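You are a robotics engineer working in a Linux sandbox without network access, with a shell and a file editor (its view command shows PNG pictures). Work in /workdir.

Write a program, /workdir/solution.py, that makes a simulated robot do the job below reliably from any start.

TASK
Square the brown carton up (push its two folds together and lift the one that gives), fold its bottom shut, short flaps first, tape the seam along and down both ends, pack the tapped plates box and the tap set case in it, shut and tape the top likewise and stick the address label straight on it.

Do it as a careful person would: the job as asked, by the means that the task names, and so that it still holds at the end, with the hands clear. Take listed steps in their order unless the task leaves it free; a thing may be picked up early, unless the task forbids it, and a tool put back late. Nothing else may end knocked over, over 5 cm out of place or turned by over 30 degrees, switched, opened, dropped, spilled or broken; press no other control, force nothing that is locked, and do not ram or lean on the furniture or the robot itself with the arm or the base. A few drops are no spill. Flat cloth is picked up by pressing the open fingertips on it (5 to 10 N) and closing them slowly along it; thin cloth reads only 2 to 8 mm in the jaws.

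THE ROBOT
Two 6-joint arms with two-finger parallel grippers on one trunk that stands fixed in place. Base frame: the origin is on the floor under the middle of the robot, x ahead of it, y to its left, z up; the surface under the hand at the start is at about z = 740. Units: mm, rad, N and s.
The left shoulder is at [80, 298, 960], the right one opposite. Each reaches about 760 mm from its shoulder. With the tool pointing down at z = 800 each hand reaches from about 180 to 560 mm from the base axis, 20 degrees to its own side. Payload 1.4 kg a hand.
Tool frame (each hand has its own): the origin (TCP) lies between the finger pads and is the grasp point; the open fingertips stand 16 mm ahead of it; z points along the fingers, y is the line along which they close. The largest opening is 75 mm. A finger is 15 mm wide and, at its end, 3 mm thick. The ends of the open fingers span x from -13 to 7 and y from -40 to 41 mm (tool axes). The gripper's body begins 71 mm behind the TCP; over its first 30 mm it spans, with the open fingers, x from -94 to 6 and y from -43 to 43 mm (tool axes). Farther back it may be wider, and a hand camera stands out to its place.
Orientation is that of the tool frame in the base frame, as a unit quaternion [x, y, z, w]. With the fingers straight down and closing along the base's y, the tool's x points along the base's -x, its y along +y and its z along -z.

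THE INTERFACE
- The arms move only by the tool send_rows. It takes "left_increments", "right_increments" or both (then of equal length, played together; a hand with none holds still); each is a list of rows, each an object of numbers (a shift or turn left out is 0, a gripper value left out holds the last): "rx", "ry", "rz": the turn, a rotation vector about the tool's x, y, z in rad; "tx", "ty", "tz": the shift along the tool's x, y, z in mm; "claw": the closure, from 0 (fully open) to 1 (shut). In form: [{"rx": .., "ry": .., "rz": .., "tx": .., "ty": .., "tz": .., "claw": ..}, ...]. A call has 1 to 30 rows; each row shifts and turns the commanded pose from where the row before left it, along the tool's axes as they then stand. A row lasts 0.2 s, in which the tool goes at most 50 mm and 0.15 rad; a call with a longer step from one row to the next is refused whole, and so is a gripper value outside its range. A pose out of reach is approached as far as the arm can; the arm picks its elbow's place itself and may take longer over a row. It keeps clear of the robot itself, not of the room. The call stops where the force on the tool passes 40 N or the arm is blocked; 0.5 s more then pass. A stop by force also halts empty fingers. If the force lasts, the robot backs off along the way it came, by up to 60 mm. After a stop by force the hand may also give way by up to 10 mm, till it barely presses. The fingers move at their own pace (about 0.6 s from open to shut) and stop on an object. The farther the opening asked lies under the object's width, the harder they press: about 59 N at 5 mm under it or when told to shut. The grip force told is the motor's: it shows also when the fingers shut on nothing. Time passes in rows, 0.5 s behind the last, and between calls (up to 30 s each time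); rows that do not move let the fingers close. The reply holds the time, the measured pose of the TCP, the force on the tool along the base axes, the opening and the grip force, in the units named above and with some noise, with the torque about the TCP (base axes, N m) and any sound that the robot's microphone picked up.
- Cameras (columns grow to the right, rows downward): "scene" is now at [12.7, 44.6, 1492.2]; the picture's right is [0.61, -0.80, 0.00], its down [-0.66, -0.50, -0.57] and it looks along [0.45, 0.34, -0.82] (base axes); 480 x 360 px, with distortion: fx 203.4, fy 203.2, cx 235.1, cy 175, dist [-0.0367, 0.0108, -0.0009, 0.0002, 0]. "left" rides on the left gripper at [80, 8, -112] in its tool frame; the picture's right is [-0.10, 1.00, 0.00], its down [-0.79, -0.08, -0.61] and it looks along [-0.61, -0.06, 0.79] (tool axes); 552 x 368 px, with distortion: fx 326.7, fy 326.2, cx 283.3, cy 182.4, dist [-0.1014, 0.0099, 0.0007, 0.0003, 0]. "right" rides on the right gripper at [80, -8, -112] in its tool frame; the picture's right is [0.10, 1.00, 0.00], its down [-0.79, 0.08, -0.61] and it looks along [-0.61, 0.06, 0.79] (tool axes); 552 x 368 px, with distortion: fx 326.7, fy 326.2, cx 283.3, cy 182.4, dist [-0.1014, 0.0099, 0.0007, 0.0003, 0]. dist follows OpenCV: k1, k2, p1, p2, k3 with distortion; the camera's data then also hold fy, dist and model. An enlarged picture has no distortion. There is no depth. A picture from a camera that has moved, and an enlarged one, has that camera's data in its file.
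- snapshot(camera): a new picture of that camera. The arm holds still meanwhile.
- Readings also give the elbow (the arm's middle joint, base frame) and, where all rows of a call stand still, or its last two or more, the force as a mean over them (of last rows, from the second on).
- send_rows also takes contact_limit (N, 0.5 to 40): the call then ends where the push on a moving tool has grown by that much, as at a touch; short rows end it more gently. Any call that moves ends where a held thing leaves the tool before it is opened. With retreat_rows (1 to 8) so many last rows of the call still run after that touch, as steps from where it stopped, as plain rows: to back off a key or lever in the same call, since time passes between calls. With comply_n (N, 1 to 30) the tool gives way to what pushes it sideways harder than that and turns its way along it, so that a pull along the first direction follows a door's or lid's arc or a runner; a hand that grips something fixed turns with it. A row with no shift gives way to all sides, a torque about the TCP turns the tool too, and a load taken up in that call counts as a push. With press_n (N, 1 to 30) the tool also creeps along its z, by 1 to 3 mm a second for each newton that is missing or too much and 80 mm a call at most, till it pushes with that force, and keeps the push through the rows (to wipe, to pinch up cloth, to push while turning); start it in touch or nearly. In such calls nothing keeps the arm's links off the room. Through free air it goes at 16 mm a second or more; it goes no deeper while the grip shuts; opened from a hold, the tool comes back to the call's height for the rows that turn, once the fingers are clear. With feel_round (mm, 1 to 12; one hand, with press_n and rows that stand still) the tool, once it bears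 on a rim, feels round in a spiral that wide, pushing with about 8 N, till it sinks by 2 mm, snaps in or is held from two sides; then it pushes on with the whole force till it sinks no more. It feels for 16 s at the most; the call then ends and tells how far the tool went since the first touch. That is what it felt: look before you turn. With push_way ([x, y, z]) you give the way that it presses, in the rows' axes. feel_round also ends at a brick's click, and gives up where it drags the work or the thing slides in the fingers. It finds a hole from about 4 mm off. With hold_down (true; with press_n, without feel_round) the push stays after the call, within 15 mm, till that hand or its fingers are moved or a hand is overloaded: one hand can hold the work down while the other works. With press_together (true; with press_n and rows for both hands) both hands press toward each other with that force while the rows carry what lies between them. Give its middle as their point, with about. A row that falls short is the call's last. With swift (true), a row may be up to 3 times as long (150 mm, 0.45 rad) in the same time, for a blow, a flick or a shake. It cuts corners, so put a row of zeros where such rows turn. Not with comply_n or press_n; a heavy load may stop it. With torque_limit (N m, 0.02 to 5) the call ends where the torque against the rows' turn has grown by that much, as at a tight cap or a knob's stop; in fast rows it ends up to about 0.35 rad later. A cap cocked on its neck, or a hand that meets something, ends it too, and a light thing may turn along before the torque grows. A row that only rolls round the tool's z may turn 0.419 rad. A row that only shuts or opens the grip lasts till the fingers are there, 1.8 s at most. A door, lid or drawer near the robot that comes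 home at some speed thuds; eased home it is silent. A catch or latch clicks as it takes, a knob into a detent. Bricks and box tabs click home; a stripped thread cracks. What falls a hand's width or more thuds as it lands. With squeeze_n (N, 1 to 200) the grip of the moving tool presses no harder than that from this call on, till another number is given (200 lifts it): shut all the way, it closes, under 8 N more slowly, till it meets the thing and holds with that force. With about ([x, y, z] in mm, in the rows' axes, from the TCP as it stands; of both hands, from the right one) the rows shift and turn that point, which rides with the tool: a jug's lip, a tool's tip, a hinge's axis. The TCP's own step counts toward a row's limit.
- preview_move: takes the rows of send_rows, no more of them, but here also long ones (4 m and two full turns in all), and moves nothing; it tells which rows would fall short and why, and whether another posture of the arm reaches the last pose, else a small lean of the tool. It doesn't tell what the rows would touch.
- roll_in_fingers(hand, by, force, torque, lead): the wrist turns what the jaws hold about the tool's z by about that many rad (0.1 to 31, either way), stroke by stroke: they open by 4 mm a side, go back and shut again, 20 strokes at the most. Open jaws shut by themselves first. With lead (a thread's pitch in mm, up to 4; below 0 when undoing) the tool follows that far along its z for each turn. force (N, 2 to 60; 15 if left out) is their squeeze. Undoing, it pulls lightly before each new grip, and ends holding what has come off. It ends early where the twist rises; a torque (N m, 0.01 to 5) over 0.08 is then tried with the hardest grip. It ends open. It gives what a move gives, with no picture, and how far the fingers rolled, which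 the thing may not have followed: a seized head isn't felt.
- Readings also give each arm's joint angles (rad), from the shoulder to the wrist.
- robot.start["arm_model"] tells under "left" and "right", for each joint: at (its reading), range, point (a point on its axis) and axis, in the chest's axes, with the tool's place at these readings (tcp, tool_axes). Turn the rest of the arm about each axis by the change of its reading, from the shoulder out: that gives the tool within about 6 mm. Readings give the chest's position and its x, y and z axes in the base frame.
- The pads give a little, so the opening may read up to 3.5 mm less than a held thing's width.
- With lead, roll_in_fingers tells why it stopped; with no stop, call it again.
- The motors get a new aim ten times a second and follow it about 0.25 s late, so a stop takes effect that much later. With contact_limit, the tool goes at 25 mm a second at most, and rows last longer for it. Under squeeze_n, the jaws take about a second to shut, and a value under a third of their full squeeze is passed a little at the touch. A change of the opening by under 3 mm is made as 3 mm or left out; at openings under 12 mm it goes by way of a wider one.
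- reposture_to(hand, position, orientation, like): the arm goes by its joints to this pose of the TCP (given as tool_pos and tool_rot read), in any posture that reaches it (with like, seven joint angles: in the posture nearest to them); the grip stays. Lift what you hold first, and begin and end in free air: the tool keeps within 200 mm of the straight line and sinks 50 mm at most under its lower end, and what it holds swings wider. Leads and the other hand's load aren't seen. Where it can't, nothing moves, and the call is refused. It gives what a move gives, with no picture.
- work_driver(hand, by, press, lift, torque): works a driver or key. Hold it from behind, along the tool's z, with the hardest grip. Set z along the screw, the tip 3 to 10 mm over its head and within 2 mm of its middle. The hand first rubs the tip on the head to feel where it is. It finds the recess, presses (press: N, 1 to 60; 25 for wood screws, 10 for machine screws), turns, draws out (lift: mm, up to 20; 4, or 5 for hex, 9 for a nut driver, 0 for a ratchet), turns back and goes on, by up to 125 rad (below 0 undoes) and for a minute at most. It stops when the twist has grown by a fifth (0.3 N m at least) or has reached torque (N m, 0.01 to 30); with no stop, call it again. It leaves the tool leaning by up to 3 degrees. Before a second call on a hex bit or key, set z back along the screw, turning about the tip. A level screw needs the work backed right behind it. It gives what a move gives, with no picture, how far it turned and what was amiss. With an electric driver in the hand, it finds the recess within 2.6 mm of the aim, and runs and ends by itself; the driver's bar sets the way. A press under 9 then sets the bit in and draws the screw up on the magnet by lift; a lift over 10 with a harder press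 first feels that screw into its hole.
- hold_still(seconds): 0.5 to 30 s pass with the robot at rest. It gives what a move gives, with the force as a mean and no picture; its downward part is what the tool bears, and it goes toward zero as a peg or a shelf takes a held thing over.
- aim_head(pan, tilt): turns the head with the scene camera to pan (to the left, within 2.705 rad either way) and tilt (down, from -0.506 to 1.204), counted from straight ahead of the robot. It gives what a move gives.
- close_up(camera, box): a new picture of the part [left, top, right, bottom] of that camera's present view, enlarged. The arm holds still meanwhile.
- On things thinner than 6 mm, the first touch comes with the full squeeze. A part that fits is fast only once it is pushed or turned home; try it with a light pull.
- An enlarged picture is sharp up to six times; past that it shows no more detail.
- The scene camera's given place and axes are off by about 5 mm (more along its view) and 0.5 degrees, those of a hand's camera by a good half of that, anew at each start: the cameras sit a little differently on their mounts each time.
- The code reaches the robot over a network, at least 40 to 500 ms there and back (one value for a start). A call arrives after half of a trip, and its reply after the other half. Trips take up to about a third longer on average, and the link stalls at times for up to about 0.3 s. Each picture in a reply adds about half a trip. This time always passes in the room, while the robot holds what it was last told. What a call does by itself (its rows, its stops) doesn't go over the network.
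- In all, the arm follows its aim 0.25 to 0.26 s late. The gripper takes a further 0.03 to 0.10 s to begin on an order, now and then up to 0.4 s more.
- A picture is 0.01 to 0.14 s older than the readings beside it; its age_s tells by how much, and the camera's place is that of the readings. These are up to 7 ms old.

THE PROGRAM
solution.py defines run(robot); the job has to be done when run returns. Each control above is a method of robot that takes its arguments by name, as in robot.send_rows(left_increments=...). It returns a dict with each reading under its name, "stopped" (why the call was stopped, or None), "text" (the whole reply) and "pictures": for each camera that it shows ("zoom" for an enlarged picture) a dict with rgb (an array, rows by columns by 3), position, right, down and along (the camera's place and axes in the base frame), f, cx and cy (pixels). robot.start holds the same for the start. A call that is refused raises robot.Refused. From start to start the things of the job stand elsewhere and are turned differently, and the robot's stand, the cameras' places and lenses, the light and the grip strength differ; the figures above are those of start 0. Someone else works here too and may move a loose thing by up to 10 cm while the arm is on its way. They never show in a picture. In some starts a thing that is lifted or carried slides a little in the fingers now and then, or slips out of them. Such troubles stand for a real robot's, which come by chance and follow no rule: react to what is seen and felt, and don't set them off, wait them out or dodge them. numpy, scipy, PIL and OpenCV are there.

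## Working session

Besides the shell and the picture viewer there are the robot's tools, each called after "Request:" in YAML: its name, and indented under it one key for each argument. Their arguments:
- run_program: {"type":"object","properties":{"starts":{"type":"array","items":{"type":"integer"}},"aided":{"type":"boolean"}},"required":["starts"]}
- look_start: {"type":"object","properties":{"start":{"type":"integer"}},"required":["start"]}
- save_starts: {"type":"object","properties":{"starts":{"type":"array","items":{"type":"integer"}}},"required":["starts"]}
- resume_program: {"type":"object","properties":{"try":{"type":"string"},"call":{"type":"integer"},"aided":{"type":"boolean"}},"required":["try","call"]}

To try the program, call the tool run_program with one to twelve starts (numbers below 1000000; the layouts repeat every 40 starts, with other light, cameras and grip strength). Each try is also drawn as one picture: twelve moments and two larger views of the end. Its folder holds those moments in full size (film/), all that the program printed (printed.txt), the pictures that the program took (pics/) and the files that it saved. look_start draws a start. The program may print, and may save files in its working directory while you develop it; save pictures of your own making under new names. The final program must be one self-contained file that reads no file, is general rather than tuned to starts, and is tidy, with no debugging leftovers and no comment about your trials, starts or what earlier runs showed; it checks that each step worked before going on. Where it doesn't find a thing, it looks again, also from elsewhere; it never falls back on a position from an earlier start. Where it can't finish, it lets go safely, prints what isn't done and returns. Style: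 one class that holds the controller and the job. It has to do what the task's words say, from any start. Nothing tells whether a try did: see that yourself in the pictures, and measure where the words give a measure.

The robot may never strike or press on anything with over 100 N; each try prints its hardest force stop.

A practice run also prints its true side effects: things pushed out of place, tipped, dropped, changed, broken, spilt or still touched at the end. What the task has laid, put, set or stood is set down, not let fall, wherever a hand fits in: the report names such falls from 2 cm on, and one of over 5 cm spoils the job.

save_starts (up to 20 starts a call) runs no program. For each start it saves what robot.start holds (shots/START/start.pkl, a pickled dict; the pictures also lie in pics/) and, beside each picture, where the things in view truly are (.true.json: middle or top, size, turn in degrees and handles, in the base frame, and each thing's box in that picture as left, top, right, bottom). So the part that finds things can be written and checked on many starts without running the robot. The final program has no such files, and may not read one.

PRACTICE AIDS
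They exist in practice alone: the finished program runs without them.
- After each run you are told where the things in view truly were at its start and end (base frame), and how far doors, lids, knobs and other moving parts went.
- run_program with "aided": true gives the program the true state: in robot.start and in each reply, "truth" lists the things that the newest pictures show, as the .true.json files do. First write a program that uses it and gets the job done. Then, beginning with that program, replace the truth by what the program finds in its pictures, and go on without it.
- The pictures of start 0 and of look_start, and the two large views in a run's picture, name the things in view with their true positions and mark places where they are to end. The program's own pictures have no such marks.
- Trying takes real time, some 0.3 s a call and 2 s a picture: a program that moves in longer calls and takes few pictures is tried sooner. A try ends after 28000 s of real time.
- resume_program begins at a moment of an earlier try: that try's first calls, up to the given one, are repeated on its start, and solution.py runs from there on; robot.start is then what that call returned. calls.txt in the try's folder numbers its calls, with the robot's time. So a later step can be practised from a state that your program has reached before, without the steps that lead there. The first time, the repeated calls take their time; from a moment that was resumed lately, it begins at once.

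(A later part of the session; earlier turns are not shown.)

```bash
cd /workdir && ls -la . prog exp tools src
```

```text
.:
total 80
drwxr-xr-x 12 agent agent  4096 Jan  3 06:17 .
drwxr-xr-x 22 root  root   4096 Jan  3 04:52 ..
drwxr-xr-x  2 agent agent  4096 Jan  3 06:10 __pycache__
drwxr-xr-x  2 agent agent  4096 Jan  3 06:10 exp
-rwxr-xr-x  1 agent agent   751 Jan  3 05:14 mk
drwxr-xr-x  2 agent agent  4096 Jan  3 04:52 pics
drwxr-xr-x  2 agent agent  4096 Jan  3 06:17 prog
drwxr-xr-x 43 agent agent  4096 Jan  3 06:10 runs
drwxr-xr-x 22 agent agent  4096 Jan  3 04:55 shots
-rw-r--r--  1 agent agent 19749 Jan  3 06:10 solution.py
drwxr-xr-x  2 agent agent  4096 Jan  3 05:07 src
drwxr-xr-x  3 agent agent  4096 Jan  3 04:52 start0
drwxr-xr-x  2 agent agent  4096 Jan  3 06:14 tools
drwxr-xr-x  2 agent agent  4096 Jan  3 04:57 view

exp:
total 96
drwxr-xr-x  2 agent agent 4096 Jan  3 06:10 .
drwxr-xr-x 12 agent agent 4096 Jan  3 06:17 ..
-rw-r--r--  1 agent agent 1274 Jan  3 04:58 e1.py
-rw-r--r--  1 agent agent 1116 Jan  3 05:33 e10.py
-rw-r--r--  1 agent agent  497 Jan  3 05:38 e11.py
-rw-r--r--  1 agent agent  630 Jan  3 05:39 e12.py
-rw-r--r--  1 agent agent  909 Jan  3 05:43 e13.py
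-rw-r--r--  1 agent agent 1212 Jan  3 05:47 e14.py
-rw-r--r--  1 agent agent  897 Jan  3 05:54 e15.py
-rw-r--r--  1 agent agent  777 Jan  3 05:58 e16.py
-rw-r--r--  1 agent agent  721 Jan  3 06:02 e17.py
-rw-r--r--  1 agent agent  841 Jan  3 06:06 e18.py
-rw-r--r--  1 agent agent  955 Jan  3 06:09 e19.py
-rw-r--r--  1 agent agent  786 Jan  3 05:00 e2.py
-rw-r--r--  1 agent agent  818 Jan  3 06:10 e20.py
-rw-r--r--  1 agent agent 1078 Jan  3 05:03 e3.py
-rw-r--r--  1 agent agent  613 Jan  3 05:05 e4.py
-rw-r--r--  1 agent agent  969 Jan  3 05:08 e5.py
-rw-r--r--  1 agent agent  933 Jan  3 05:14 e6.py
-rw-r--r--  1 agent agent  815 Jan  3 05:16 e7.py
-rw-r--r--  1 agent agent  912 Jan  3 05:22 e8.py
-rw-r--r--  1 agent agent 1207 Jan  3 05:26 e9.py
-rw-r--r--  1 agent agent 7815 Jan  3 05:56 gun.py

prog:
total 32
drwxr-xr-x  2 agent agent  4096 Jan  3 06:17 .
drwxr-xr-x 12 agent agent  4096 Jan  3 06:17 ..
-rw-r--r--  1 agent agent 11587 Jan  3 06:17 10_geometry.py
-rw-r--r--  1 agent agent  8296 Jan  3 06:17 30_motion.py

src:
total 24
drwxr-xr-x  2 agent agent 4096 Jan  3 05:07 .
drwxr-xr-x 12 agent agent 4096 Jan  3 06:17 ..
-rw-r--r--  1 agent agent 5221 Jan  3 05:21 base.py
-rw-r--r--  1 agent agent 5881 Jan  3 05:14 ctl.py

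tools:
total 36
drwxr-xr-x  2 agent agent 4096 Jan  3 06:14 .
drwxr-xr-x 12 agent agent 4096 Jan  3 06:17 ..
-rw-r--r--  1 agent agent 3817 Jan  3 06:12 cal.py
-rw-r--r--  1 agent agent 1775 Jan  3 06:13 cal2.py
-rw-r--r--  1 agent agent 2256 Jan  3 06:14 cal3.py
-rw-r--r--  1 agent agent 2905 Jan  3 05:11 col.py
-rw-r--r--  1 agent agent  372 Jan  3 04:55 mont.py
-rw-r--r--  1 agent agent  700 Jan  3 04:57 tile.py
-rw-r--r--  1 agent agent 2147 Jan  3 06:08 u.py
```

```bash
cd /workdir && cat prog/10_geometry.py
```

```text
"""Squares a flat carton up, tapes its bottom, packs two items, tapes its top and labels it.

Lengths are in mm, forces in N, joint angles in rad and all other angles in degrees.
A pose is a 4 x 4 matrix; a solid is a list of boxes, each a pose with its three half sizes.
"""
import itertools

import cv2
import numpy as np
from scipy.ndimage import binary_fill_holes, map_coordinates
from scipy.optimize import least_squares
from scipy.spatial.distance import cdist
from scipy.spatial.transform import Rotation

L, R = 'left', 'right'
SIDE = {L: 1, R: -1}
OTHER = {L: R, R: L}
TABLE = 740.0
AHEAD, LEFT, UP = np.eye(3)
CORNERS = np.array(list(itertools.product((-1, 1), repeat=3)))


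# Geometry

def vec(*parts):
    return np.array(parts, float)


def norm(v):
    return np.linalg.norm(v, axis=-1)


def unit(v):
    return np.asarray(v, float) / norm(v)


def sin(angle):
    return np.sin(np.radians(angle))


def cos(angle):
    return np.cos(np.radians(angle))


def bearing(v):
    return np.degrees(np.arctan2(v[1], v[0]))


def wrapped(angle, period=360):
    return (angle + period / 2) % period - period / 2


def rx(angle):
    c, s = cos(angle), sin(angle)
    return np.array([[1, 0, 0], [0, c, -s], [0, s, c]])


def ry(angle):
    c, s = cos(angle), sin(angle)
    return np.array([[c, 0, s], [0, 1, 0], [-s, 0, c]])


def rz(angle):
    c, s = cos(angle), sin(angle)
    return np.array([[c, -s, 0], [s, c, 0], [0, 0, 1]])


def turn(degrees):
    return Rotation.from_rotvec(np.radians(degrees)).as_matrix()


def rotvec(rot):
    return Rotation.from_matrix(rot[:3, :3]).as_rotvec()


def pose(place=(0, 0, 0), rot=np.eye(3)):
    T = np.eye(4)
    T[:3, 3], T[:3, :3] = place, rot
    return T


def nudge(shift_and_turn):
    return pose(shift_and_turn[:3], turn(shift_and_turn[3:]))


def inv(T):
    return pose(-T[:3, :3].T @ T[:3, 3], T[:3, :3].T)


def at(T, points):
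    return np.asarray(points, float) @ T[:3, :3].T + T[:3, 3]


def shifted(T, by):
    return pose(T[:3, 3] + by, T[:3, :3])


def between(A, B, part):
    return pose(A[:3, 3] + part * (B[:3, 3] - A[:3, 3]), A[:3, :3] @ turn(np.degrees(rotvec(inv(A) @ B)) * part))


def axes(z, x):
    """Tool orientation with the fingers along z and the camera's side toward x."""
    z = unit(z)
    x = unit(x - np.dot(x, z) * z)
    return np.column_stack([x, np.cross(z, x), z])


def placed(T, solid):
    return [(T @ B, half) for B, half in solid]


def corners(solid):
    return np.array([at(B, CORNERS * half) for B, half in solid])


def balls_of(solid, step=20):
    """Points all through a solid, as balls without a radius."""
    grids = [at(B, list(itertools.product(*[np.linspace(-h, h, 2 + int(2 * h / step)) for h in half])))
             for B, half in solid]
    return np.pad(np.vstack(grids), ((0, 0), (0, 1)))


def gap(balls, solid):
    """The least distance of balls (x, y, z, radius) from a solid; below 0 where they reach into it."""
    frames, halves = np.array([B for B, _ in solid]), np.array([half for _, half in solid])
    out = abs((balls[:, :3] - frames[:, None, :3, 3]) @ frames[:, :3, :3]) - halves[:, None]
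    return (norm(np.maximum(out, 0)) + np.minimum(out.max(-1), 0) - balls[:, 3]).min()


# The arms

JOINT_LOW = vec(-2.58, -1.535, 0.035, -1.535, -1.535, -2.059)
JOINT_HIGH = vec(2.58, 2.059, 3.054, 1.535, 1.535, 2.059)
UPPER_ARM, FOREARM, FOREARM_BEND = 264.0, np.hypot(245.0, 60.0), np.arctan2(60.0, 245.0)
STIFFNESS = vec(250, 250, 250, 14, 13, 9) * 1000  # of the motors, N mm a rad
SAG = np.radians(vec(0, 0.07, 0, 0.5, 0.9, 0)) / 1000  # of the links behind the motors, rad a N mm
TIP = vec(0, 0, 15)


def base(hand):
    return vec(60, 300 * SIDE[hand], 960)


def arm_points(hand, q):
    """Shoulder, elbow, the wrist's pitch and yaw joints, and the tool's pose."""
    d = np.degrees(q)
    M = rz(d[0])
    shoulder = base(hand) + 20 * M[:, 0]
    M = M @ ry(d[1])
    elbow = shoulder + UPPER_ARM * M[:, 2]
    M = M @ ry(d[2] - 90)
    pitch = elbow + M @ vec(245, 0, 60)
    M = M @ ry(d[3])
    yaw = pitch + 74 * M[:, 0]
    M = M @ rz(d[4]) @ rx(d[5])
    return shoulder, elbow, pitch, yaw, pose(yaw + M @ vec(166.3, 0, -44), M @ ry(90))


def fk(hand, q):
    return arm_points(hand, q)[4]


def ik(hand, T):
    """Joint angles for a tool pose; out of reach, the elbow is straight."""
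    wrist = at(T, (-44, 0, -166.3)) - base(hand)
    q0 = np.arctan2(wrist[1], wrist[0])
    M = rz(-np.degrees(q0)) @ T[:3, :3] @ ry(-90)
    slope = np.arctan2(-M[2, 0], M[0, 0])
    r, z = np.hypot(wrist[0], wrist[1]) - 20 - 74 * np.cos(slope), wrist[2] + 74 * np.sin(slope)
    bend = np.arccos(np.clip((r * r + z * z - UPPER_ARM ** 2 - FOREARM ** 2) / (2 * UPPER_ARM * FOREARM), -1, 1))
    q1 = np.arctan2(r, z) - np.arctan2(FOREARM * np.sin(bend), UPPER_ARM + FOREARM * np.cos(bend))
    q2 = bend + FOREARM_BEND
    return vec(q0, q1, q2, slope - q1 - q2 + np.pi / 2, np.arcsin(np.clip(M[1, 0], -1, 1)),
               np.arctan2(-M[1, 2], M[1, 1]))


def torques(hand, q, point, force):
    """Joint torques with which the arm puts a force on the world at a point."""
    shoulder, elbow, pitch, yaw, T = arm_points(hand, q)
    side = vec(-np.sin(q[0]), np.cos(q[0]), 0)
    origins = np.array([base(hand), shoulder, elbow, pitch, yaw, yaw])
    joints = np.array([UP, side, side, side, np.cross(unit(yaw - pitch), side), T[:3, 2]])
    return (joints * np.cross(point - origins, force)).sum(1)


def sag(hand, q):
    """How far each link hangs behind its motor under the arm's own weight."""
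    _, elbow, pitch, yaw, T = arm_points(hand, q)
    weights = ((elbow, 14, 2), (pitch, 8, 3), (yaw, 6, 4), (at(T, (-40, 0, -90)), 8, 6))
    return SAG * sum(torques(hand, q, point, UP * weight) * (np.arange(6) < n) for point, weight, n in weights)


def loaded(hand, T, *loads):
    """The command under which the soft arm stands at T while it exerts the loads (point, force)."""
    q = ik(hand, T)
    return fk(hand, q + sum(torques(hand, q, point, force) for point, force in loads) * (1 / STIFFNESS + SAG))


def tip_pose(point, rot, tip=TIP):
    return pose(point - rot @ tip, rot)


def eased(hand, T):
    """The pose, leant outward about the fingertips as far as the arm needs to reach it in comfort."""
    point = at(T, TIP)
    side = unit(np.cross(point - base(hand), UP))
    for lean in range(60):
        leant = tip_pose(point, turn(side * lean) @ T[:3, :3])
        q = ik(hand, leant)
        if q[2] > 0.7 and q[3] < 1.42:
            break
    return leant


FINGER = np.array([(x, y, z, 0)
                   for z, back, thick in ((15, -5, 2), (0, -17, 4.5), (-13, -28, 7), (-28, -42, 15),
                                          (-42, -55, 22), (-56, -97, 30))
                   for x in np.linspace(back, 7, 2 + (7 - back) // 24) for y in (0, thick)])
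PALM = np.array([(x, y, -85, 15) for x in (-85, -58, -31, -5) for y in (-37, -12, 12, 37)]
                + [(-44, 0, z, 30) for z in (-115, -135, -155)] + [(-85, 0, -108, 14)]
                + [(x, 0, -125, 5) for x in range(-5, 75, 12)] + [(87, 0, -122, 19)])


def arm_balls(hand, q, opening, load=np.zeros((0, 4))):
    """The arm, its hand and what that holds (balls in the tool's frame), as balls."""
    shoulder, elbow, pitch, yaw, T = arm_points(hand, q)
    finger = FINGER + (0, opening / 2, 0, 0)
    tool = np.vstack([finger, finger * (1, -1, 1, 1), PALM, load])
    tool[:, :3] = at(T, tool[:, :3])
    side = vec(-np.sin(q[0]), np.cos(q[0]), 0)
    back = np.cross(unit(yaw - pitch), side)
    links = ([(*(yaw + back * k), 32) for k in (0, 30, 55)] + [(*(pitch + side * k), 33) for k in (-15, 15)]
             + [(*((pitch + yaw) / 2 + back * 30), 30)]
             + [(*point, 36) for point in np.linspace(elbow, pitch, 8)]
             + [(*point, 42) for point in np.linspace(shoulder, elbow, 7)[2:]])
    return np.vstack([tool, links])


# The things. Each has a state that begins with x, y and yaw.

ROBOT = [(pose((0, 0, 600)), vec(148, 400, 293)), (pose((-40, 0, 1200)), vec(110, 110, 400))]
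TABLE_TOP = [(pose((500, 0, TABLE - 50)), vec(600, 1200, 50))]
ITEMS = {'tap set case': vec(125, 50, 28), 'tapped plates box': vec(100, 52, 45)}
LABEL, LABEL_LEVEL = vec(114, 76, 0.2), 815.0
LEAFLET_LEAN = 31
HALF_LENGTH, HALF_WIDTH, LONG_HINGE, SHORT_HINGE, FLAP, CARD = 102, 72, 46, 42, 70, 3.6
# The carton's state goes on with its roll about its length (0 upright, 180 bottom up), its shear (88 when
# flat) and the folds of its flaps: long +x, long -x, short +y, short -y, of the top and then of the bottom.
ROLL, SHEAR, TOP, BOTTOM = 3, 4, slice(5, 9), slice(9, 13)


def on_table(state, height=0.0):
    return pose((state[0], state[1], TABLE + height), rz(state[2]))


def carton_frame(state):
    """The middle of the walls, with x across the carton, y along it and z toward its top."""
    lying = max(HALF_WIDTH * cos(state[SHEAR]), 4.5) + CARD / 2
    height = (LONG_HINGE + CARD / 2, lying, LONG_HINGE + FLAP, lying)[int(round(state[ROLL] / 90)) % 4]
    return on_table(state, height) @ pose(rot=ry(state[ROLL]))


def carton_solid(state):
    shear = state[SHEAR]
    length, width = vec(HALF_LENGTH, HALF_WIDTH) - 2 * (1 - cos(shear))
    across = vec(max(width * cos(shear), 4.5), width * sin(shear), 0)
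    walls = [(pose(across), length, LONG_HINGE), (pose(-across, rz(180)), length, LONG_HINGE),
             (pose(LEFT * length, rz(90 + shear)), width, SHORT_HINGE),
             (pose(-LEFT * length, rz(270 + shear)), width, SHORT_HINGE)]
    solid = []
    for (wall, half, hinge), top, bottom in zip(walls, state[TOP], state[BOTTOM]):
        solid.append((wall, vec(CARD / 2, half, hinge)))
        for end, fold in ((1, top), (-1, bottom)):
            flap = wall @ pose(UP * end * hinge, ry(-end * fold)) @ pose(UP * end * FLAP / 2)
            solid.append((flap, vec(CARD / 2, half - 3, FLAP / 2)))
    return placed(carton_frame(state), solid)


# The gun's frame lies in its roller, with x along the handle and y toward the side of the roll.
ROLLER, TAPE_ROLL, GUN_MIDDLE, GUN_WEIGHT = 12, vec(-104, 57, 0), vec(-120, 48, 0), 4.0
GUN_BODY = ([(pose((-235, 33, 0)), vec(60, 12, 15))]
            + [(pose(TAPE_ROLL, rz(angle)), vec(54.2, 9.5, 24)) for angle in range(0, 180, 20)])
GUN_HEAD = [(pose(), vec(12, 12, 27)), (pose((-40, 25, 0)), vec(32, 22, 28))]


def gun_frame(state):
    """For the gun lying on the table; its state gives the middle of the roll."""
    return on_table(state, 29) @ pose(-TAPE_ROLL)


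def leaflet_frame(state):
    """The middle of the sheet, with z out of its face; its state gives the middle of its foot."""
    return on_table(state, 3) @ pose(rot=ry(LEAFLET_LEAN - 90)) @ pose((150, 0, 0))


def shape(name, state):
    """The part of a thing that is known by its colour."""
    if name == 'carton':
        return carton_solid(state)
    if name == 'gun':
        return placed(gun_frame(state), GUN_BODY)
    if name == 'label':
        return [(on_table(state, LABEL_LEVEL - TABLE), LABEL / 2)]
    if name == 'leaflet':
        return [(leaflet_frame(state), vec(150, 210, 1))]
    return [(on_table(state, ITEMS[name][2] / 2), ITEMS[name] / 2)]


def bulk(name, state):
    """The room that a thing takes, with its feeder or stand."""
    if name == 'gun':
        return placed(gun_frame(state), GUN_BODY + GUN_HEAD)
    if name == 'label':
        return shape(name, state) + [(on_table(state) @ pose((26, 0, 37)), vec(59, 60, 37))]
    if name == 'leaflet':
        return [(leaflet_frame(state) @ pose((0, 0, -40)), vec(150, 210, 41))]
    return shape(name, state)
```

```bash
cd /workdir && cat prog/30_motion.py
```

```text
class Packer:
    """Drives the robot through the job."""

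    def __init__(self, robot):
        self.robot = robot
        self.readings = dict(robot.start)
        self.heard = ''
        self.random = np.random.default_rng(0)
        self.joint_errors = {hand: np.zeros(6) for hand in SIDE}
        self.scene_error = np.eye(4)
        self.sent = {hand: self.read_pose(hand) for hand in SIDE}
        self.loads = {hand: np.zeros((0, 4)) for hand in SIDE}
        self.things = {}
        self.overview = self.table_colour = self.leaflet_picture = None
        self.gun_home = self.gun_grip = None

    # Readings and rows. All poses are true ones; only read_pose and sent are in the motors' terms.

    def call(self, control, **arguments):
        reply = getattr(self.robot, control)(**arguments)
        self.readings.update(reply)
        self.heard += str(reply.get('heard') or '')
        return reply

    def read_pose(self, hand):
        rot = Rotation.from_quat(self.readings[hand + '_tool_rot']).as_matrix()
        return pose(self.readings[hand + '_tool_pos'], rot)

    def opening(self, hand):
        return self.readings[hand + '_opening']

    def true_pose(self, hand, read):
        q = ik(hand, read)
        return fk(hand, q + self.joint_errors[hand] - sag(hand, q))

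    def tool(self, hand):
        return self.true_pose(hand, self.read_pose(hand))

    def aim(self, hand):
        return self.true_pose(hand, self.sent[hand])

    def slack(self, hand, T):
        """How many degrees the nearest joint is from its end at a pose."""
        q = ik(hand, T)
        read = q - self.joint_errors[hand]
        elbow = min(q[2], read[2]) - FOREARM_BEND - 0.2
        return np.degrees(min((read - JOINT_LOW).min(), (JOINT_HIGH - read).min(), elbow))

    def play(self, paths, openings=None, **options):
        """Sends each hand through its poses, one a row."""
        for first in range(0, max(map(len, paths.values())), 30):
            arguments = {}
            for hand, path in paths.items():
                rows = arguments[hand + '_increments'] = []
                for T in path[first:first + 30]:
                    q = ik(hand, T) - self.joint_errors[hand]
                    goal = fk(hand, q + sag(hand, q + sag(hand, q)))
                    step = inv(self.sent[hand]) @ goal
                    rows.append(dict(zip(('rx', 'ry', 'rz', 'tx', 'ty', 'tz'), np.r_[rotvec(step), step[:3, 3]].tolist())))
                    if openings and hand in openings:
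                        rows[-1]['claw'] = float(np.clip(1 - openings[hand] / 75, 0, 1))
                    self.sent[hand] = goal
            try:
                reply = self.call('send_rows', **arguments, **options)
                trouble = reply['stopped'] or ('out of reach' in reply['text'] and 'a pose was out of reach')
            except self.robot.Refused as refusal:
                trouble = str(refusal)
            if trouble:
                self.sent.update({hand: self.read_pose(hand) for hand in paths})
                raise RuntimeError(trouble)

    def move(self, goals, speed=150, openings=None, **options):
        """Takes the hands in step along straight lines, each to a pose or through a list of them."""
        goals = {hand: goal if isinstance(goal, list) else [goal] for hand, goal in goals.items()}
        paths = {hand: [self.aim(hand)] for hand in goals}
        for leg in range(max(map(len, goals.values()))):
            ends = {hand: (paths[hand][-1], goal[min(leg, len(goal) - 1)]) for hand, goal in goals.items()}
            steps = [inv(A) @ B for A, B in ends.values()]
            count = 1 + int(max(max(norm(D[:3, 3]) / (0.2 * speed), norm(rotvec(D)) / 0.12) for D in steps))
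            for hand, (A, B) in ends.items():
                paths[hand] += [between(A, B, (row + 1) / count) for row in range(count)]
        self.play({hand: path[1:] for hand, path in paths.items()}, openings, **options)

    def push_on(self, goals, **options):
        """Like move, but the joints keep the tension that they have, so a hand under load gets there."""
        most = vec(0.02, 0.025, 0.025, 0.22, 0.22, 0.15)
        tensed = {}
        for hand, goal in goals.items():
            tension = np.clip(ik(hand, self.aim(hand)) - ik(hand, self.tool(hand)), -most, most)
            tensed[hand] = [fk(hand, ik(hand, T) + tension) for T in (goal if isinstance(goal, list) else [goal])]
        self.move(tensed, **options)

    def relax(self, *hands):
        self.move({hand: self.tool(hand) for hand in hands}, speed=80)

    def grip(self, hand, opening, squeeze=200):
        self.play({hand: [self.aim(hand)] * 6}, {hand: opening}, squeeze_n=squeeze)
        return self.opening(hand)

    def wait(self, seconds):
        self.call('hold_still', seconds=seconds)

    # Ways through free air

    def obstacles(self, *but):
        return ROBOT + sum((bulk(name, state) for name, state in self.things.items() if name not in but), [])

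    def balls(self, hand, T=None, opening=None):
        q = ik(hand, self.tool(hand) if T is None else T)
        return arm_balls(hand, q, self.opening(hand) if opening is None else opening, self.loads[hand])

    def room(self, hand, poses, opening, solid):
        """How well a hand gets through poses: its least gap from a solid, cut where a joint nears its end."""
        slack = min(self.slack(hand, T) for T in poses)
        if slack < 0:
            return slack - 100
        return min(2 * slack, min(gap(self.balls(hand, T, opening), solid) for T in poses))

    def route(self, hand, goal, opening):
        """Joint angles that lead a hand to a pose past all that is known, by few and short detours."""
        solid, other = self.obstacles() + TABLE_TOP, self.balls(OTHER[hand])

        def clearance(q):
            balls = arm_balls(hand, q, opening, self.loads[hand])
            return min(gap(balls, solid), (cdist(balls[:, :3], other[:, :3]) - balls[:, 3:] - other[:, 3]).min() - 15)

        def free(a, b):
            for q in np.linspace(a, b, 2 + int(abs(b - a) @ reach / 20)):
                if clearance(q) < min(22, *(near - 3 + abs(q - end) @ reach / 12 for end, near in ends)):
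                    return False
            return True

        reach = vec(400, 400, 330, 240, 180, 100)
        start, end = ik(hand, self.aim(hand)), ik(hand, goal)
        ends = [(start, clearance(start)), (end, clearance(end))]
        if free(start, end):
            return [start, end]
        trees = [[start]], [[end]]
        for attempt in range(1500):
            grown, met = trees[attempt % 2], trees[1 - attempt % 2]
            way = grown[int(len(grown) * self.random.random() ** 3)]
            via = way[-1] + self.random.normal(0, self.random.uniform(20, 130) / reach)
            via = np.clip(via, np.maximum(JOINT_LOW + 0.15, (-1.3, -0.4, 0.7, -2, -1.3, -3)), JOINT_HIGH - 0.2)
            if np.allclose(ik(hand, fk(hand, via)), via) and clearance(via) > 22 and free(way[-1], via):
                grown.append(way + [via])
                for rest in met[:1] + sorted(met[1:], key=lambda w: abs(w[-1] - via) @ reach)[:2]:
                    if free(via, rest[-1]):
                        return (grown[-1] + rest[::-1])[::-1 if attempt % 2 else 1]
        raise RuntimeError(f'the {hand} hand finds no free way')

    def travel(self, hand, goal, opening=None):
        """Takes a hand through free air to a pose."""
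        way = self.route(hand, goal, max(self.opening(hand), opening or 0))
        path = []
        for a, b in zip(way, way[1:]):
            fine = [fk(hand, q) for q in np.linspace(a, b, 21)]
            steps = [inv(A) @ B for A, B in zip(fine, fine[1:])]
            count = 1 + int(20 * max(max(norm(D[:3, 3]) / 42, norm(rotvec(D)) / 0.13) for D in steps))
            path += [fk(hand, q) for q in np.linspace(a, b, count + 1)]
        self.play({hand: path}, None if opening is None else {hand: opening})

    def stand_clear(self, *hands):
        """Takes the hands out of the scene camera's view of the table."""
        for hand in hands or SIDE:
            goal = fk(hand, vec(0.75 * SIDE[hand], -0.05, 1.75, 1.2, 0, 0))
            if norm(goal[:3, 3] - self.aim(hand)[:3, 3]) > 30:
                self.travel(hand, goal)
```

```bash
cd /workdir && cat exp/gun.py && cat mk && cat tools/u.py
```

```text
def gun_grip(beta,u=35,flip=1):
    b=np.radians(beta)
    return pose((u-235,33,-3),axes((np.sin(b),0,-np.cos(b)),vec(-np.cos(b),0,-np.sin(b)))@rz(180*flip))
def gun_pose(p,a,d=vec(-1,0,0)):
    a=np.radians(a);u=-(d*np.cos(a)+UP*np.sin(a));v=-d*np.sin(a)+UP*np.cos(a)
    return pose(p,np.column_stack([u,v,np.cross(u,v)]))
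def loaded(h,T,*loads):
    q=ik(h,T)[0]
    return fk(h,q+sum(joint_torques(h,q,p,np.array(f,float)) for p,f in loads)/STIFFNESS)
def gun_cmd(G,grip,F=(0,0,0)):
    return loaded(R,G@grip,(at(G,(-120,48,0)),(0,0,4)),(G[:3,3],F))
def gun_true(c):
    g=c.T['red tape gun'];return pose(g['handles'][0],rz(g['yaw']))@pose((235,-33,0))
GRIP=gun_grip(15,42)
def take_gun(c):
    c.move(right=pose((300,-350,950),DOWN),claws={R:75})
    G=gun_true(c);g0=gun_grip(0,35,0)
    c.swing(right=shifted(G@g0,UP*70));c.move(right=G@g0,v=100);c.grip(R,0);c.say('grip',R)
    roll=at(G,(-104,57,0));G2=pose(roll,rz(-80))@pose((104,-57,0))
    c.move(right=[shifted(pose(roll,rz(a))@pose((104,-57,0)),UP*10)@g0 for a in np.linspace(c.T['red tape gun']['yaw'],-80,10)]+[G2@g0],v=100)
    c.grip(R,60);c.move(right=shifted(G2@g0,UP*70));G=gun_true(c);print(G[:3,3],G2[:3,3],np.degrees(ik(R,G@GRIP)[0]))
    c.swing(right=shifted(G@GRIP,UP*70));c.move(right=G@GRIP,v=100);c.grip(R,0);c.say('grip',R)
    c.move(right=gun_cmd(shifted(G,UP*150),GRIP));gun_say(c,GRIP,'lifted')
def gun_say(c,grip,tag):
    G=c.tool(R)@inv(grip);g=c.T.get('red tape gun',{'n':-1})
    print('#%d %s roller'%(c.n,tag),G[:3,3],'F',c.force(R),'M',c.now['right_ft_torque'],'o',c.now['right_opening'],*(('dC',g['centre']-at(G,(93.4-235,50,0)),'dH',g['handles'][0]-at(G,(-235,33,0))) if g['n']==c.n else ()))
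    return G
def wall_pose(p,n,e,g,cam):
    g=np.radians(g)
    return tip(p,axes(n*np.sin(g)+e*np.cos(g),cam*(n*np.cos(g)-e*np.sin(g))))
def carton_true(c):
    """frame with x along the length, z toward the bottom flaps"""
    print('   ',{k:c.T[k]['centre'] for k in ('brown carton','left wall','right wall','back wall') if k in c.T and c.T[k]['n']==c.n})
def flip(c,P0,P1,half,yaw=0,squeeze=5,s0=40,g=60):
    M=rz(yaw)
    def hands(P,s,gap,F=0):
        out={}
        for h in (L,R):
            n=M@vec(0,1 if h==R else -1,0);p=P-n*(half+gap)
            out[h]=loaded(h,wall_pose(p,n,M@ry(s if h==R else 70)@vec(1,0,0),g,-1),(p,n*F))
        return out
    c.swing(**hands(P0+UP*60,s0+20,40),claws={L:0,R:70});c.move(**hands(P0,s0,30));c.move(**hands(P0,s0,2),v=60);c.say('at',L,R);c.move(**hands(P0,s0,2,squeeze),v=30);c.say('squeezed',L,R);c.state()
    top=max(P0[2],P1[2])+28
    W=[hands(P0+UP*15,s0,2,squeeze)]+[hands(vec(*(P0+(P1-P0)*k)[:2],min(top,P0[2]+15+k*150)),s0+90*k,2,squeeze) for k in np.linspace(0.1,1,10)]
    c.move(**{h:[w[h] for w in W] for h in (L,R)},v=100);c.say('turned',L,R);c.state();c.zoom(P1,90)
    c.move(**hands(P1,s0+90,2,squeeze),v=50);c.state();c.move(**hands(P1,s0+90,30),v=50);c.state();carton_true(c)
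    c.move(**hands(P1+UP*40,s0+50,60))
def pinch(P,gap,F=0,g=50,yaw=0,half=102,lift=0):
    out={}
    for h in (L,R):
        n=rz(yaw)@vec(0,1 if h==R else -1,0);p=P-n*(half+gap)
        far=(yaw>0)==(h==R);a=yaw*0.2 if far else yaw*0.7;m=rz(a-yaw)@n
        T=tip(p,axes(m*np.sin(np.radians(g))-UP*np.cos(np.radians(g)),rz(a)@vec(-1,0,0)))
        out[h]=loaded(h,eased(h,T),(p,n*F+UP*lift))
    return out
def both(W): return {h:[w[h] for w in W] for h in (L,R)}
def cframe(c):
    """centre and yaw (0: length along y)"""
    W={k:np.array(c.T[k]['centre']) for k in ('brown carton','left wall','right wall','back wall')}
    stale=[k for k in W if c.T[k]['n']!=c.n]
    if stale: print('stale',stale)
    d=W['left wall']-W['right wall'];e=W['back wall']-W['brown carton']
    a=np.degrees(np.arctan2(-d[0],d[1]));a=(a+70)%180-70
    return (W['left wall']+W['right wall'])/2,a
def flaps(c,end='bottom'): print('     flaps',[c.T.get(k+' '+end+' flap',{}).get('now') for k in ('left','right','front','back')],c.T['brown carton']['centre'],c.T['brown carton']['yaw'],c.T['brown carton']['tilt'])
def carry(c,Q,Y,up=28):
    c.snap();P,y=cframe(c);P=P+UP*up;Q=vec(*Q,P[2])
    c.move(**pinch(P+UP*70,30,yaw=y),claws={L:0,R:0});c.move(**pinch(P,20,yaw=y));c.move(**pinch(P,2,4,yaw=y),v=50)
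    c.move(**both([pinch(P+(Q-P)*k+UP*10,2,4,yaw=y+(Y-y)*k) for k in np.linspace(0,1,10)]+[pinch(Q,2,4,yaw=Y)]),v=80)
    c.move(**pinch(Q,25,yaw=Y),v=60);c.move(**pinch(Q+UP*110,25,yaw=Y,g=30))
def fold(c,C,h,half,M0,goal,rot,end='bottom',steps=(20,45,70)):
    """C: frame at hinge height, +x toward the flap to fold"""
    o=L if h==R else R
    def hands(a,gap=0):
        A=np.radians(a);r=np.interp(a,[45,90],[58,50]);n=C[:3,:3]@vec(-np.cos(A),0,-np.sin(A))
        p=at(C,(half-r*np.sin(A),0,r*np.cos(A)))-n*3
        F=n*M0*np.interp(a,[0,17,50,90],[0,1,0.95,0.55])/r
        b=at(C,(-half-3-gap,0,-16))
        return {h:loaded(h,eased(h,tip(p,rot[h](a))),(p,F)),o:loaded(o,eased(o,tip(b,rot[o](0))),(b,-F*(1,1,0)*(a<90)))}
    H=hands(-20,20)
    c.move(**{k:[eased(k,shifted(H[k],UP*(C[2,3]+95-at(H[k],TIP)[2]))),H[k]] for k in H},claws={L:0,R:0});c.move(**hands(0),v=60);a0=0
    for a in steps+(goal,):
        c.move(**both([hands(b) for b in np.linspace(a0,a,1+abs(a-a0)//5)[1:]]),v=100);c.say(str(a),h,o);flaps(c,end);a0=a
    c.wait(8)
    c.move(**{h:[hands(b,20)[h] for b in range(goal,89,-15)]+[eased(h,shifted(hands(90)[h],UP*100))],o:[hands(90,20)[o],eased(o,shifted(hands(90,20)[o],UP*110))]},v=100);flaps(c,end)
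SG={L:1,R:-1}
def shorts(c,goal,end='bottom'):
    for h in (L,R):
        c.snap();P,y=cframe(c)
        fold(c,pose(P+UP*42,rz(y+90*SG[h])),h,102,400,goal,{k:lambda a,k=k:rz(y)@axes((0.45,-SG[k]*np.interp(a,[0,60,120],[1.2,0.6,0.15]),-1),vec(-1,0,0)) for k in SG},end)
def longs(c,goal,end='bottom'):
    for h in (L,R):
        c.snap();P,y=cframe(c)
        fold(c,pose(P+UP*46,rz(y+(0 if h==L else 180))),h,72,600,goal,{k:lambda a,k=k:axes((0.2 if k==L else 0.6,-SG[k]*np.interp(a,[0,90],[1.2,0.6]),-1),vec(-1,0,0)) for k in SG},end)
def flap_pose(h,C,half,a,r,o,tilt,lean,F=0,off=0):
    """C +x toward this hand's flap. inner finger's outer tip on the flap at radius r; tilt outward; lean along the hinge (away from robot)"""
    A=np.radians(a);X=C[:3,0];Y=C[:3,1]*np.sign(C[:3,1]@vec(1,-SG[h]*0.5,0))
    n=-X*np.cos(A)-UP*np.sin(A)
    p=at(C,(half-r*np.sin(A),0,r*np.cos(A)))-n*2+Y*off
    z=-X*np.sin(np.radians(tilt))-UP*np.cos(np.radians(tilt))
    rot=axes(z*np.cos(np.radians(lean))+Y*np.sin(np.radians(lean)),-Y)
    s=np.sign(rot[:,1]@-X)
    return loaded(h,tip(p,rot,(0,s*(o/2+2),15)),(p,n*F))
def hold_pose(h,C,half,z,lean,F=0,off=0):
    X=C[:3,0];Y=C[:3,1]*np.sign(C[:3,1]@vec(1,-SG[h]*0.5,0));p=at(C,(half,0,z))+Y*off
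    return loaded(h,tip(p,axes(-UP*np.cos(np.radians(lean))+Y*np.sin(np.radians(lean)),-Y)),(p,-X*F))
CAP=vec(.02,.025,.025,.22,.22,.15)
def servo(c,goals,gain=1,**opt):
    out={}
    for h,g in goals.items():
        dq=np.clip(gain*(ik(h,c.cmd[h])[0]-ik(h,c.tool(h))[0]),-CAP,CAP)
        out[h]=[fk(h,ik(h,T)[0]+dq) for T in (g if isinstance(g,list) else [g])]
    return c.move(**out,**opt)
def fold2(c,h,C,half,goal,lean,hold,end='bottom'):
    o=L if h==R else R
    fp=lambda a:flap_pose(h,C,half,a,np.interp(a,[40,90],[55,45]),60,np.interp(a,[0,30,130],[0,25,0]),lean)
    a=5
    for k in range(16):
        servo(c,{h:fp(a),o:hold},v=100)
        s=np.sign(c.tool(h)[:3,1]@-C[:3,0])
        t=at(inv(C),at(c.tool(h),(0,s*32,15))-(at(c.tool(o),TIP)-at(hold,TIP))*(1,1,0))
        now=np.degrees(np.arctan2(half-t[0],t[2]))+2
        print('   %.0f/%.0f r%.0f true %s'%(a,now,np.hypot(half-t[0],t[2]),[round(c.T.get(k+' '+end+' flap',{'now':-99})['now']) for k in ('left','right','front','back')]),end='')
        if now>goal-4:break
        a=min(goal,max(a,now+22))
    print();return fp(goal)
#!/bin/bash
# mk [-r RUN LOCALCALL] files...   (LOCALCALL -1 = end); prints the call number to resume from
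cd /workdir
echo "RESUME = None" > /tmp/res.py
if [ "$1" = "-r" ]; then python3 - $2 $3 <<'PY'
exec(open('/workdir/tools/u.py').read())
n,k=int(sys.argv[1]),int(sys.argv[2]);lg=log(n);last=lg[-1]['n']
if k<0:k=last
e=[e for e in lg if e['n']==k][0]
tot=int(open(rundir(n)+'/calls.txt').read().strip().split('\n')[-1].split()[0])
cmd=e['cmd'] if not e['stopped'] else {h:tool(e,h) for h in (L,R)}
open('/tmp/res.py','w').write('RESUME = %r\n'%{h:c.tolist() for h,c in cmd.items()})
print('resume',os.path.basename(rundir(n)),tot-last+k)
PY
shift 3; fi
cat src/base.py /tmp/res.py src/ctl.py "$@" > solution.py; python3 -m py_compile solution.py
import sys,json,pickle,glob,os
exec(open('/workdir/src/base.py').read())
np.set_printoptions(precision=1,suppress=True,linewidth=200)
def rundir(n): return glob.glob('/workdir/runs/%03d_*'%n)[0]
def pic(f):
    p=json.load(open(f[:-4]+'.json'))
    for k in ('position','right','down','along','dist'):
        if k in p: p[k]=np.array(p[k],float)
    p['rgb']=cv2.imread(f)[:,:,::-1].copy(); return p
def rp(n,k): return pic(glob.glob(rundir(n)+'/pics/%03d_*.png'%k)[0])
def log(n): return pickle.load(open(glob.glob(rundir(n)+'/**/log.pkl',recursive=True)[0],'rb'))
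def rect(p,o,a,b,ra,rb,s=4,grid=10):
    """rectify on plane o+u*a+v*b ; u to the right, v up"""
    U,V=np.meshgrid(np.arange(ra[0],ra[1],1/s),np.arange(rb[1],rb[0],-1/s))
    uv=project(p,np.array(o)+U[...,None]*np.array(a)+V[...,None]*np.array(b)).astype(np.float32)
    im=cv2.remap(p['rgb'][:,:,::-1],uv[...,0],uv[...,1],cv2.INTER_CUBIC)
    if grid:
        g=im.copy()
        for u in range(int(np.ceil(ra[0]/grid))*grid,int(ra[1]),grid): cv2.line(g,(int((u-ra[0])*s),0),(int((u-ra[0])*s),9999),(255,255,0),1)
        for v in range(int(np.ceil(rb[0]/grid))*grid,int(rb[1]),grid): cv2.line(g,(0,int((rb[1]-v)*s)),(9999,int((rb[1]-v)*s)),(255,255,0),1)
        im=cv2.addWeighted(im,.75,g,.25,0)
        for u in range(int(np.ceil(ra[0]/grid/2))*grid*2,int(ra[1]),grid*2): cv2.putText(im,str(u),(int((u-ra[0])*s)+1,12),0,.4,(0,0,255),1)
        for v in range(int(np.ceil(rb[0]/grid/2))*grid*2,int(rb[1]),grid*2): cv2.putText(im,str(v),(0,int((rb[1]-v)*s)-1),0,.4,(0,0,255),1)
    return im
def tile(ims,cols,out='/workdir/view/a.png'):
    H=max(i.shape[0] for i in ims);W=max(i.shape[1] for i in ims)
    M=np.zeros((((len(ims)+cols-1)//cols)*H,cols*W,3),np.uint8)
    for k,i in enumerate(ims): M[k//cols*H:k//cols*H+i.shape[0],k%cols*W:k%cols*W+i.shape[1]]=i if i.ndim==3 else i[...,None]
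    cv2.imwrite(out,M)
def tool(e,h): return pose(e[h+'_tool_pos'],Rotation.from_quat(e[h+'_tool_rot']).as_matrix())
def layout(s):
    T={}
    for f in glob.glob('/workdir/shots/%d/pics/*.true.json'%s):
        for t in json.load(open(f))['things']: T[t['name']]=t
    return T
```

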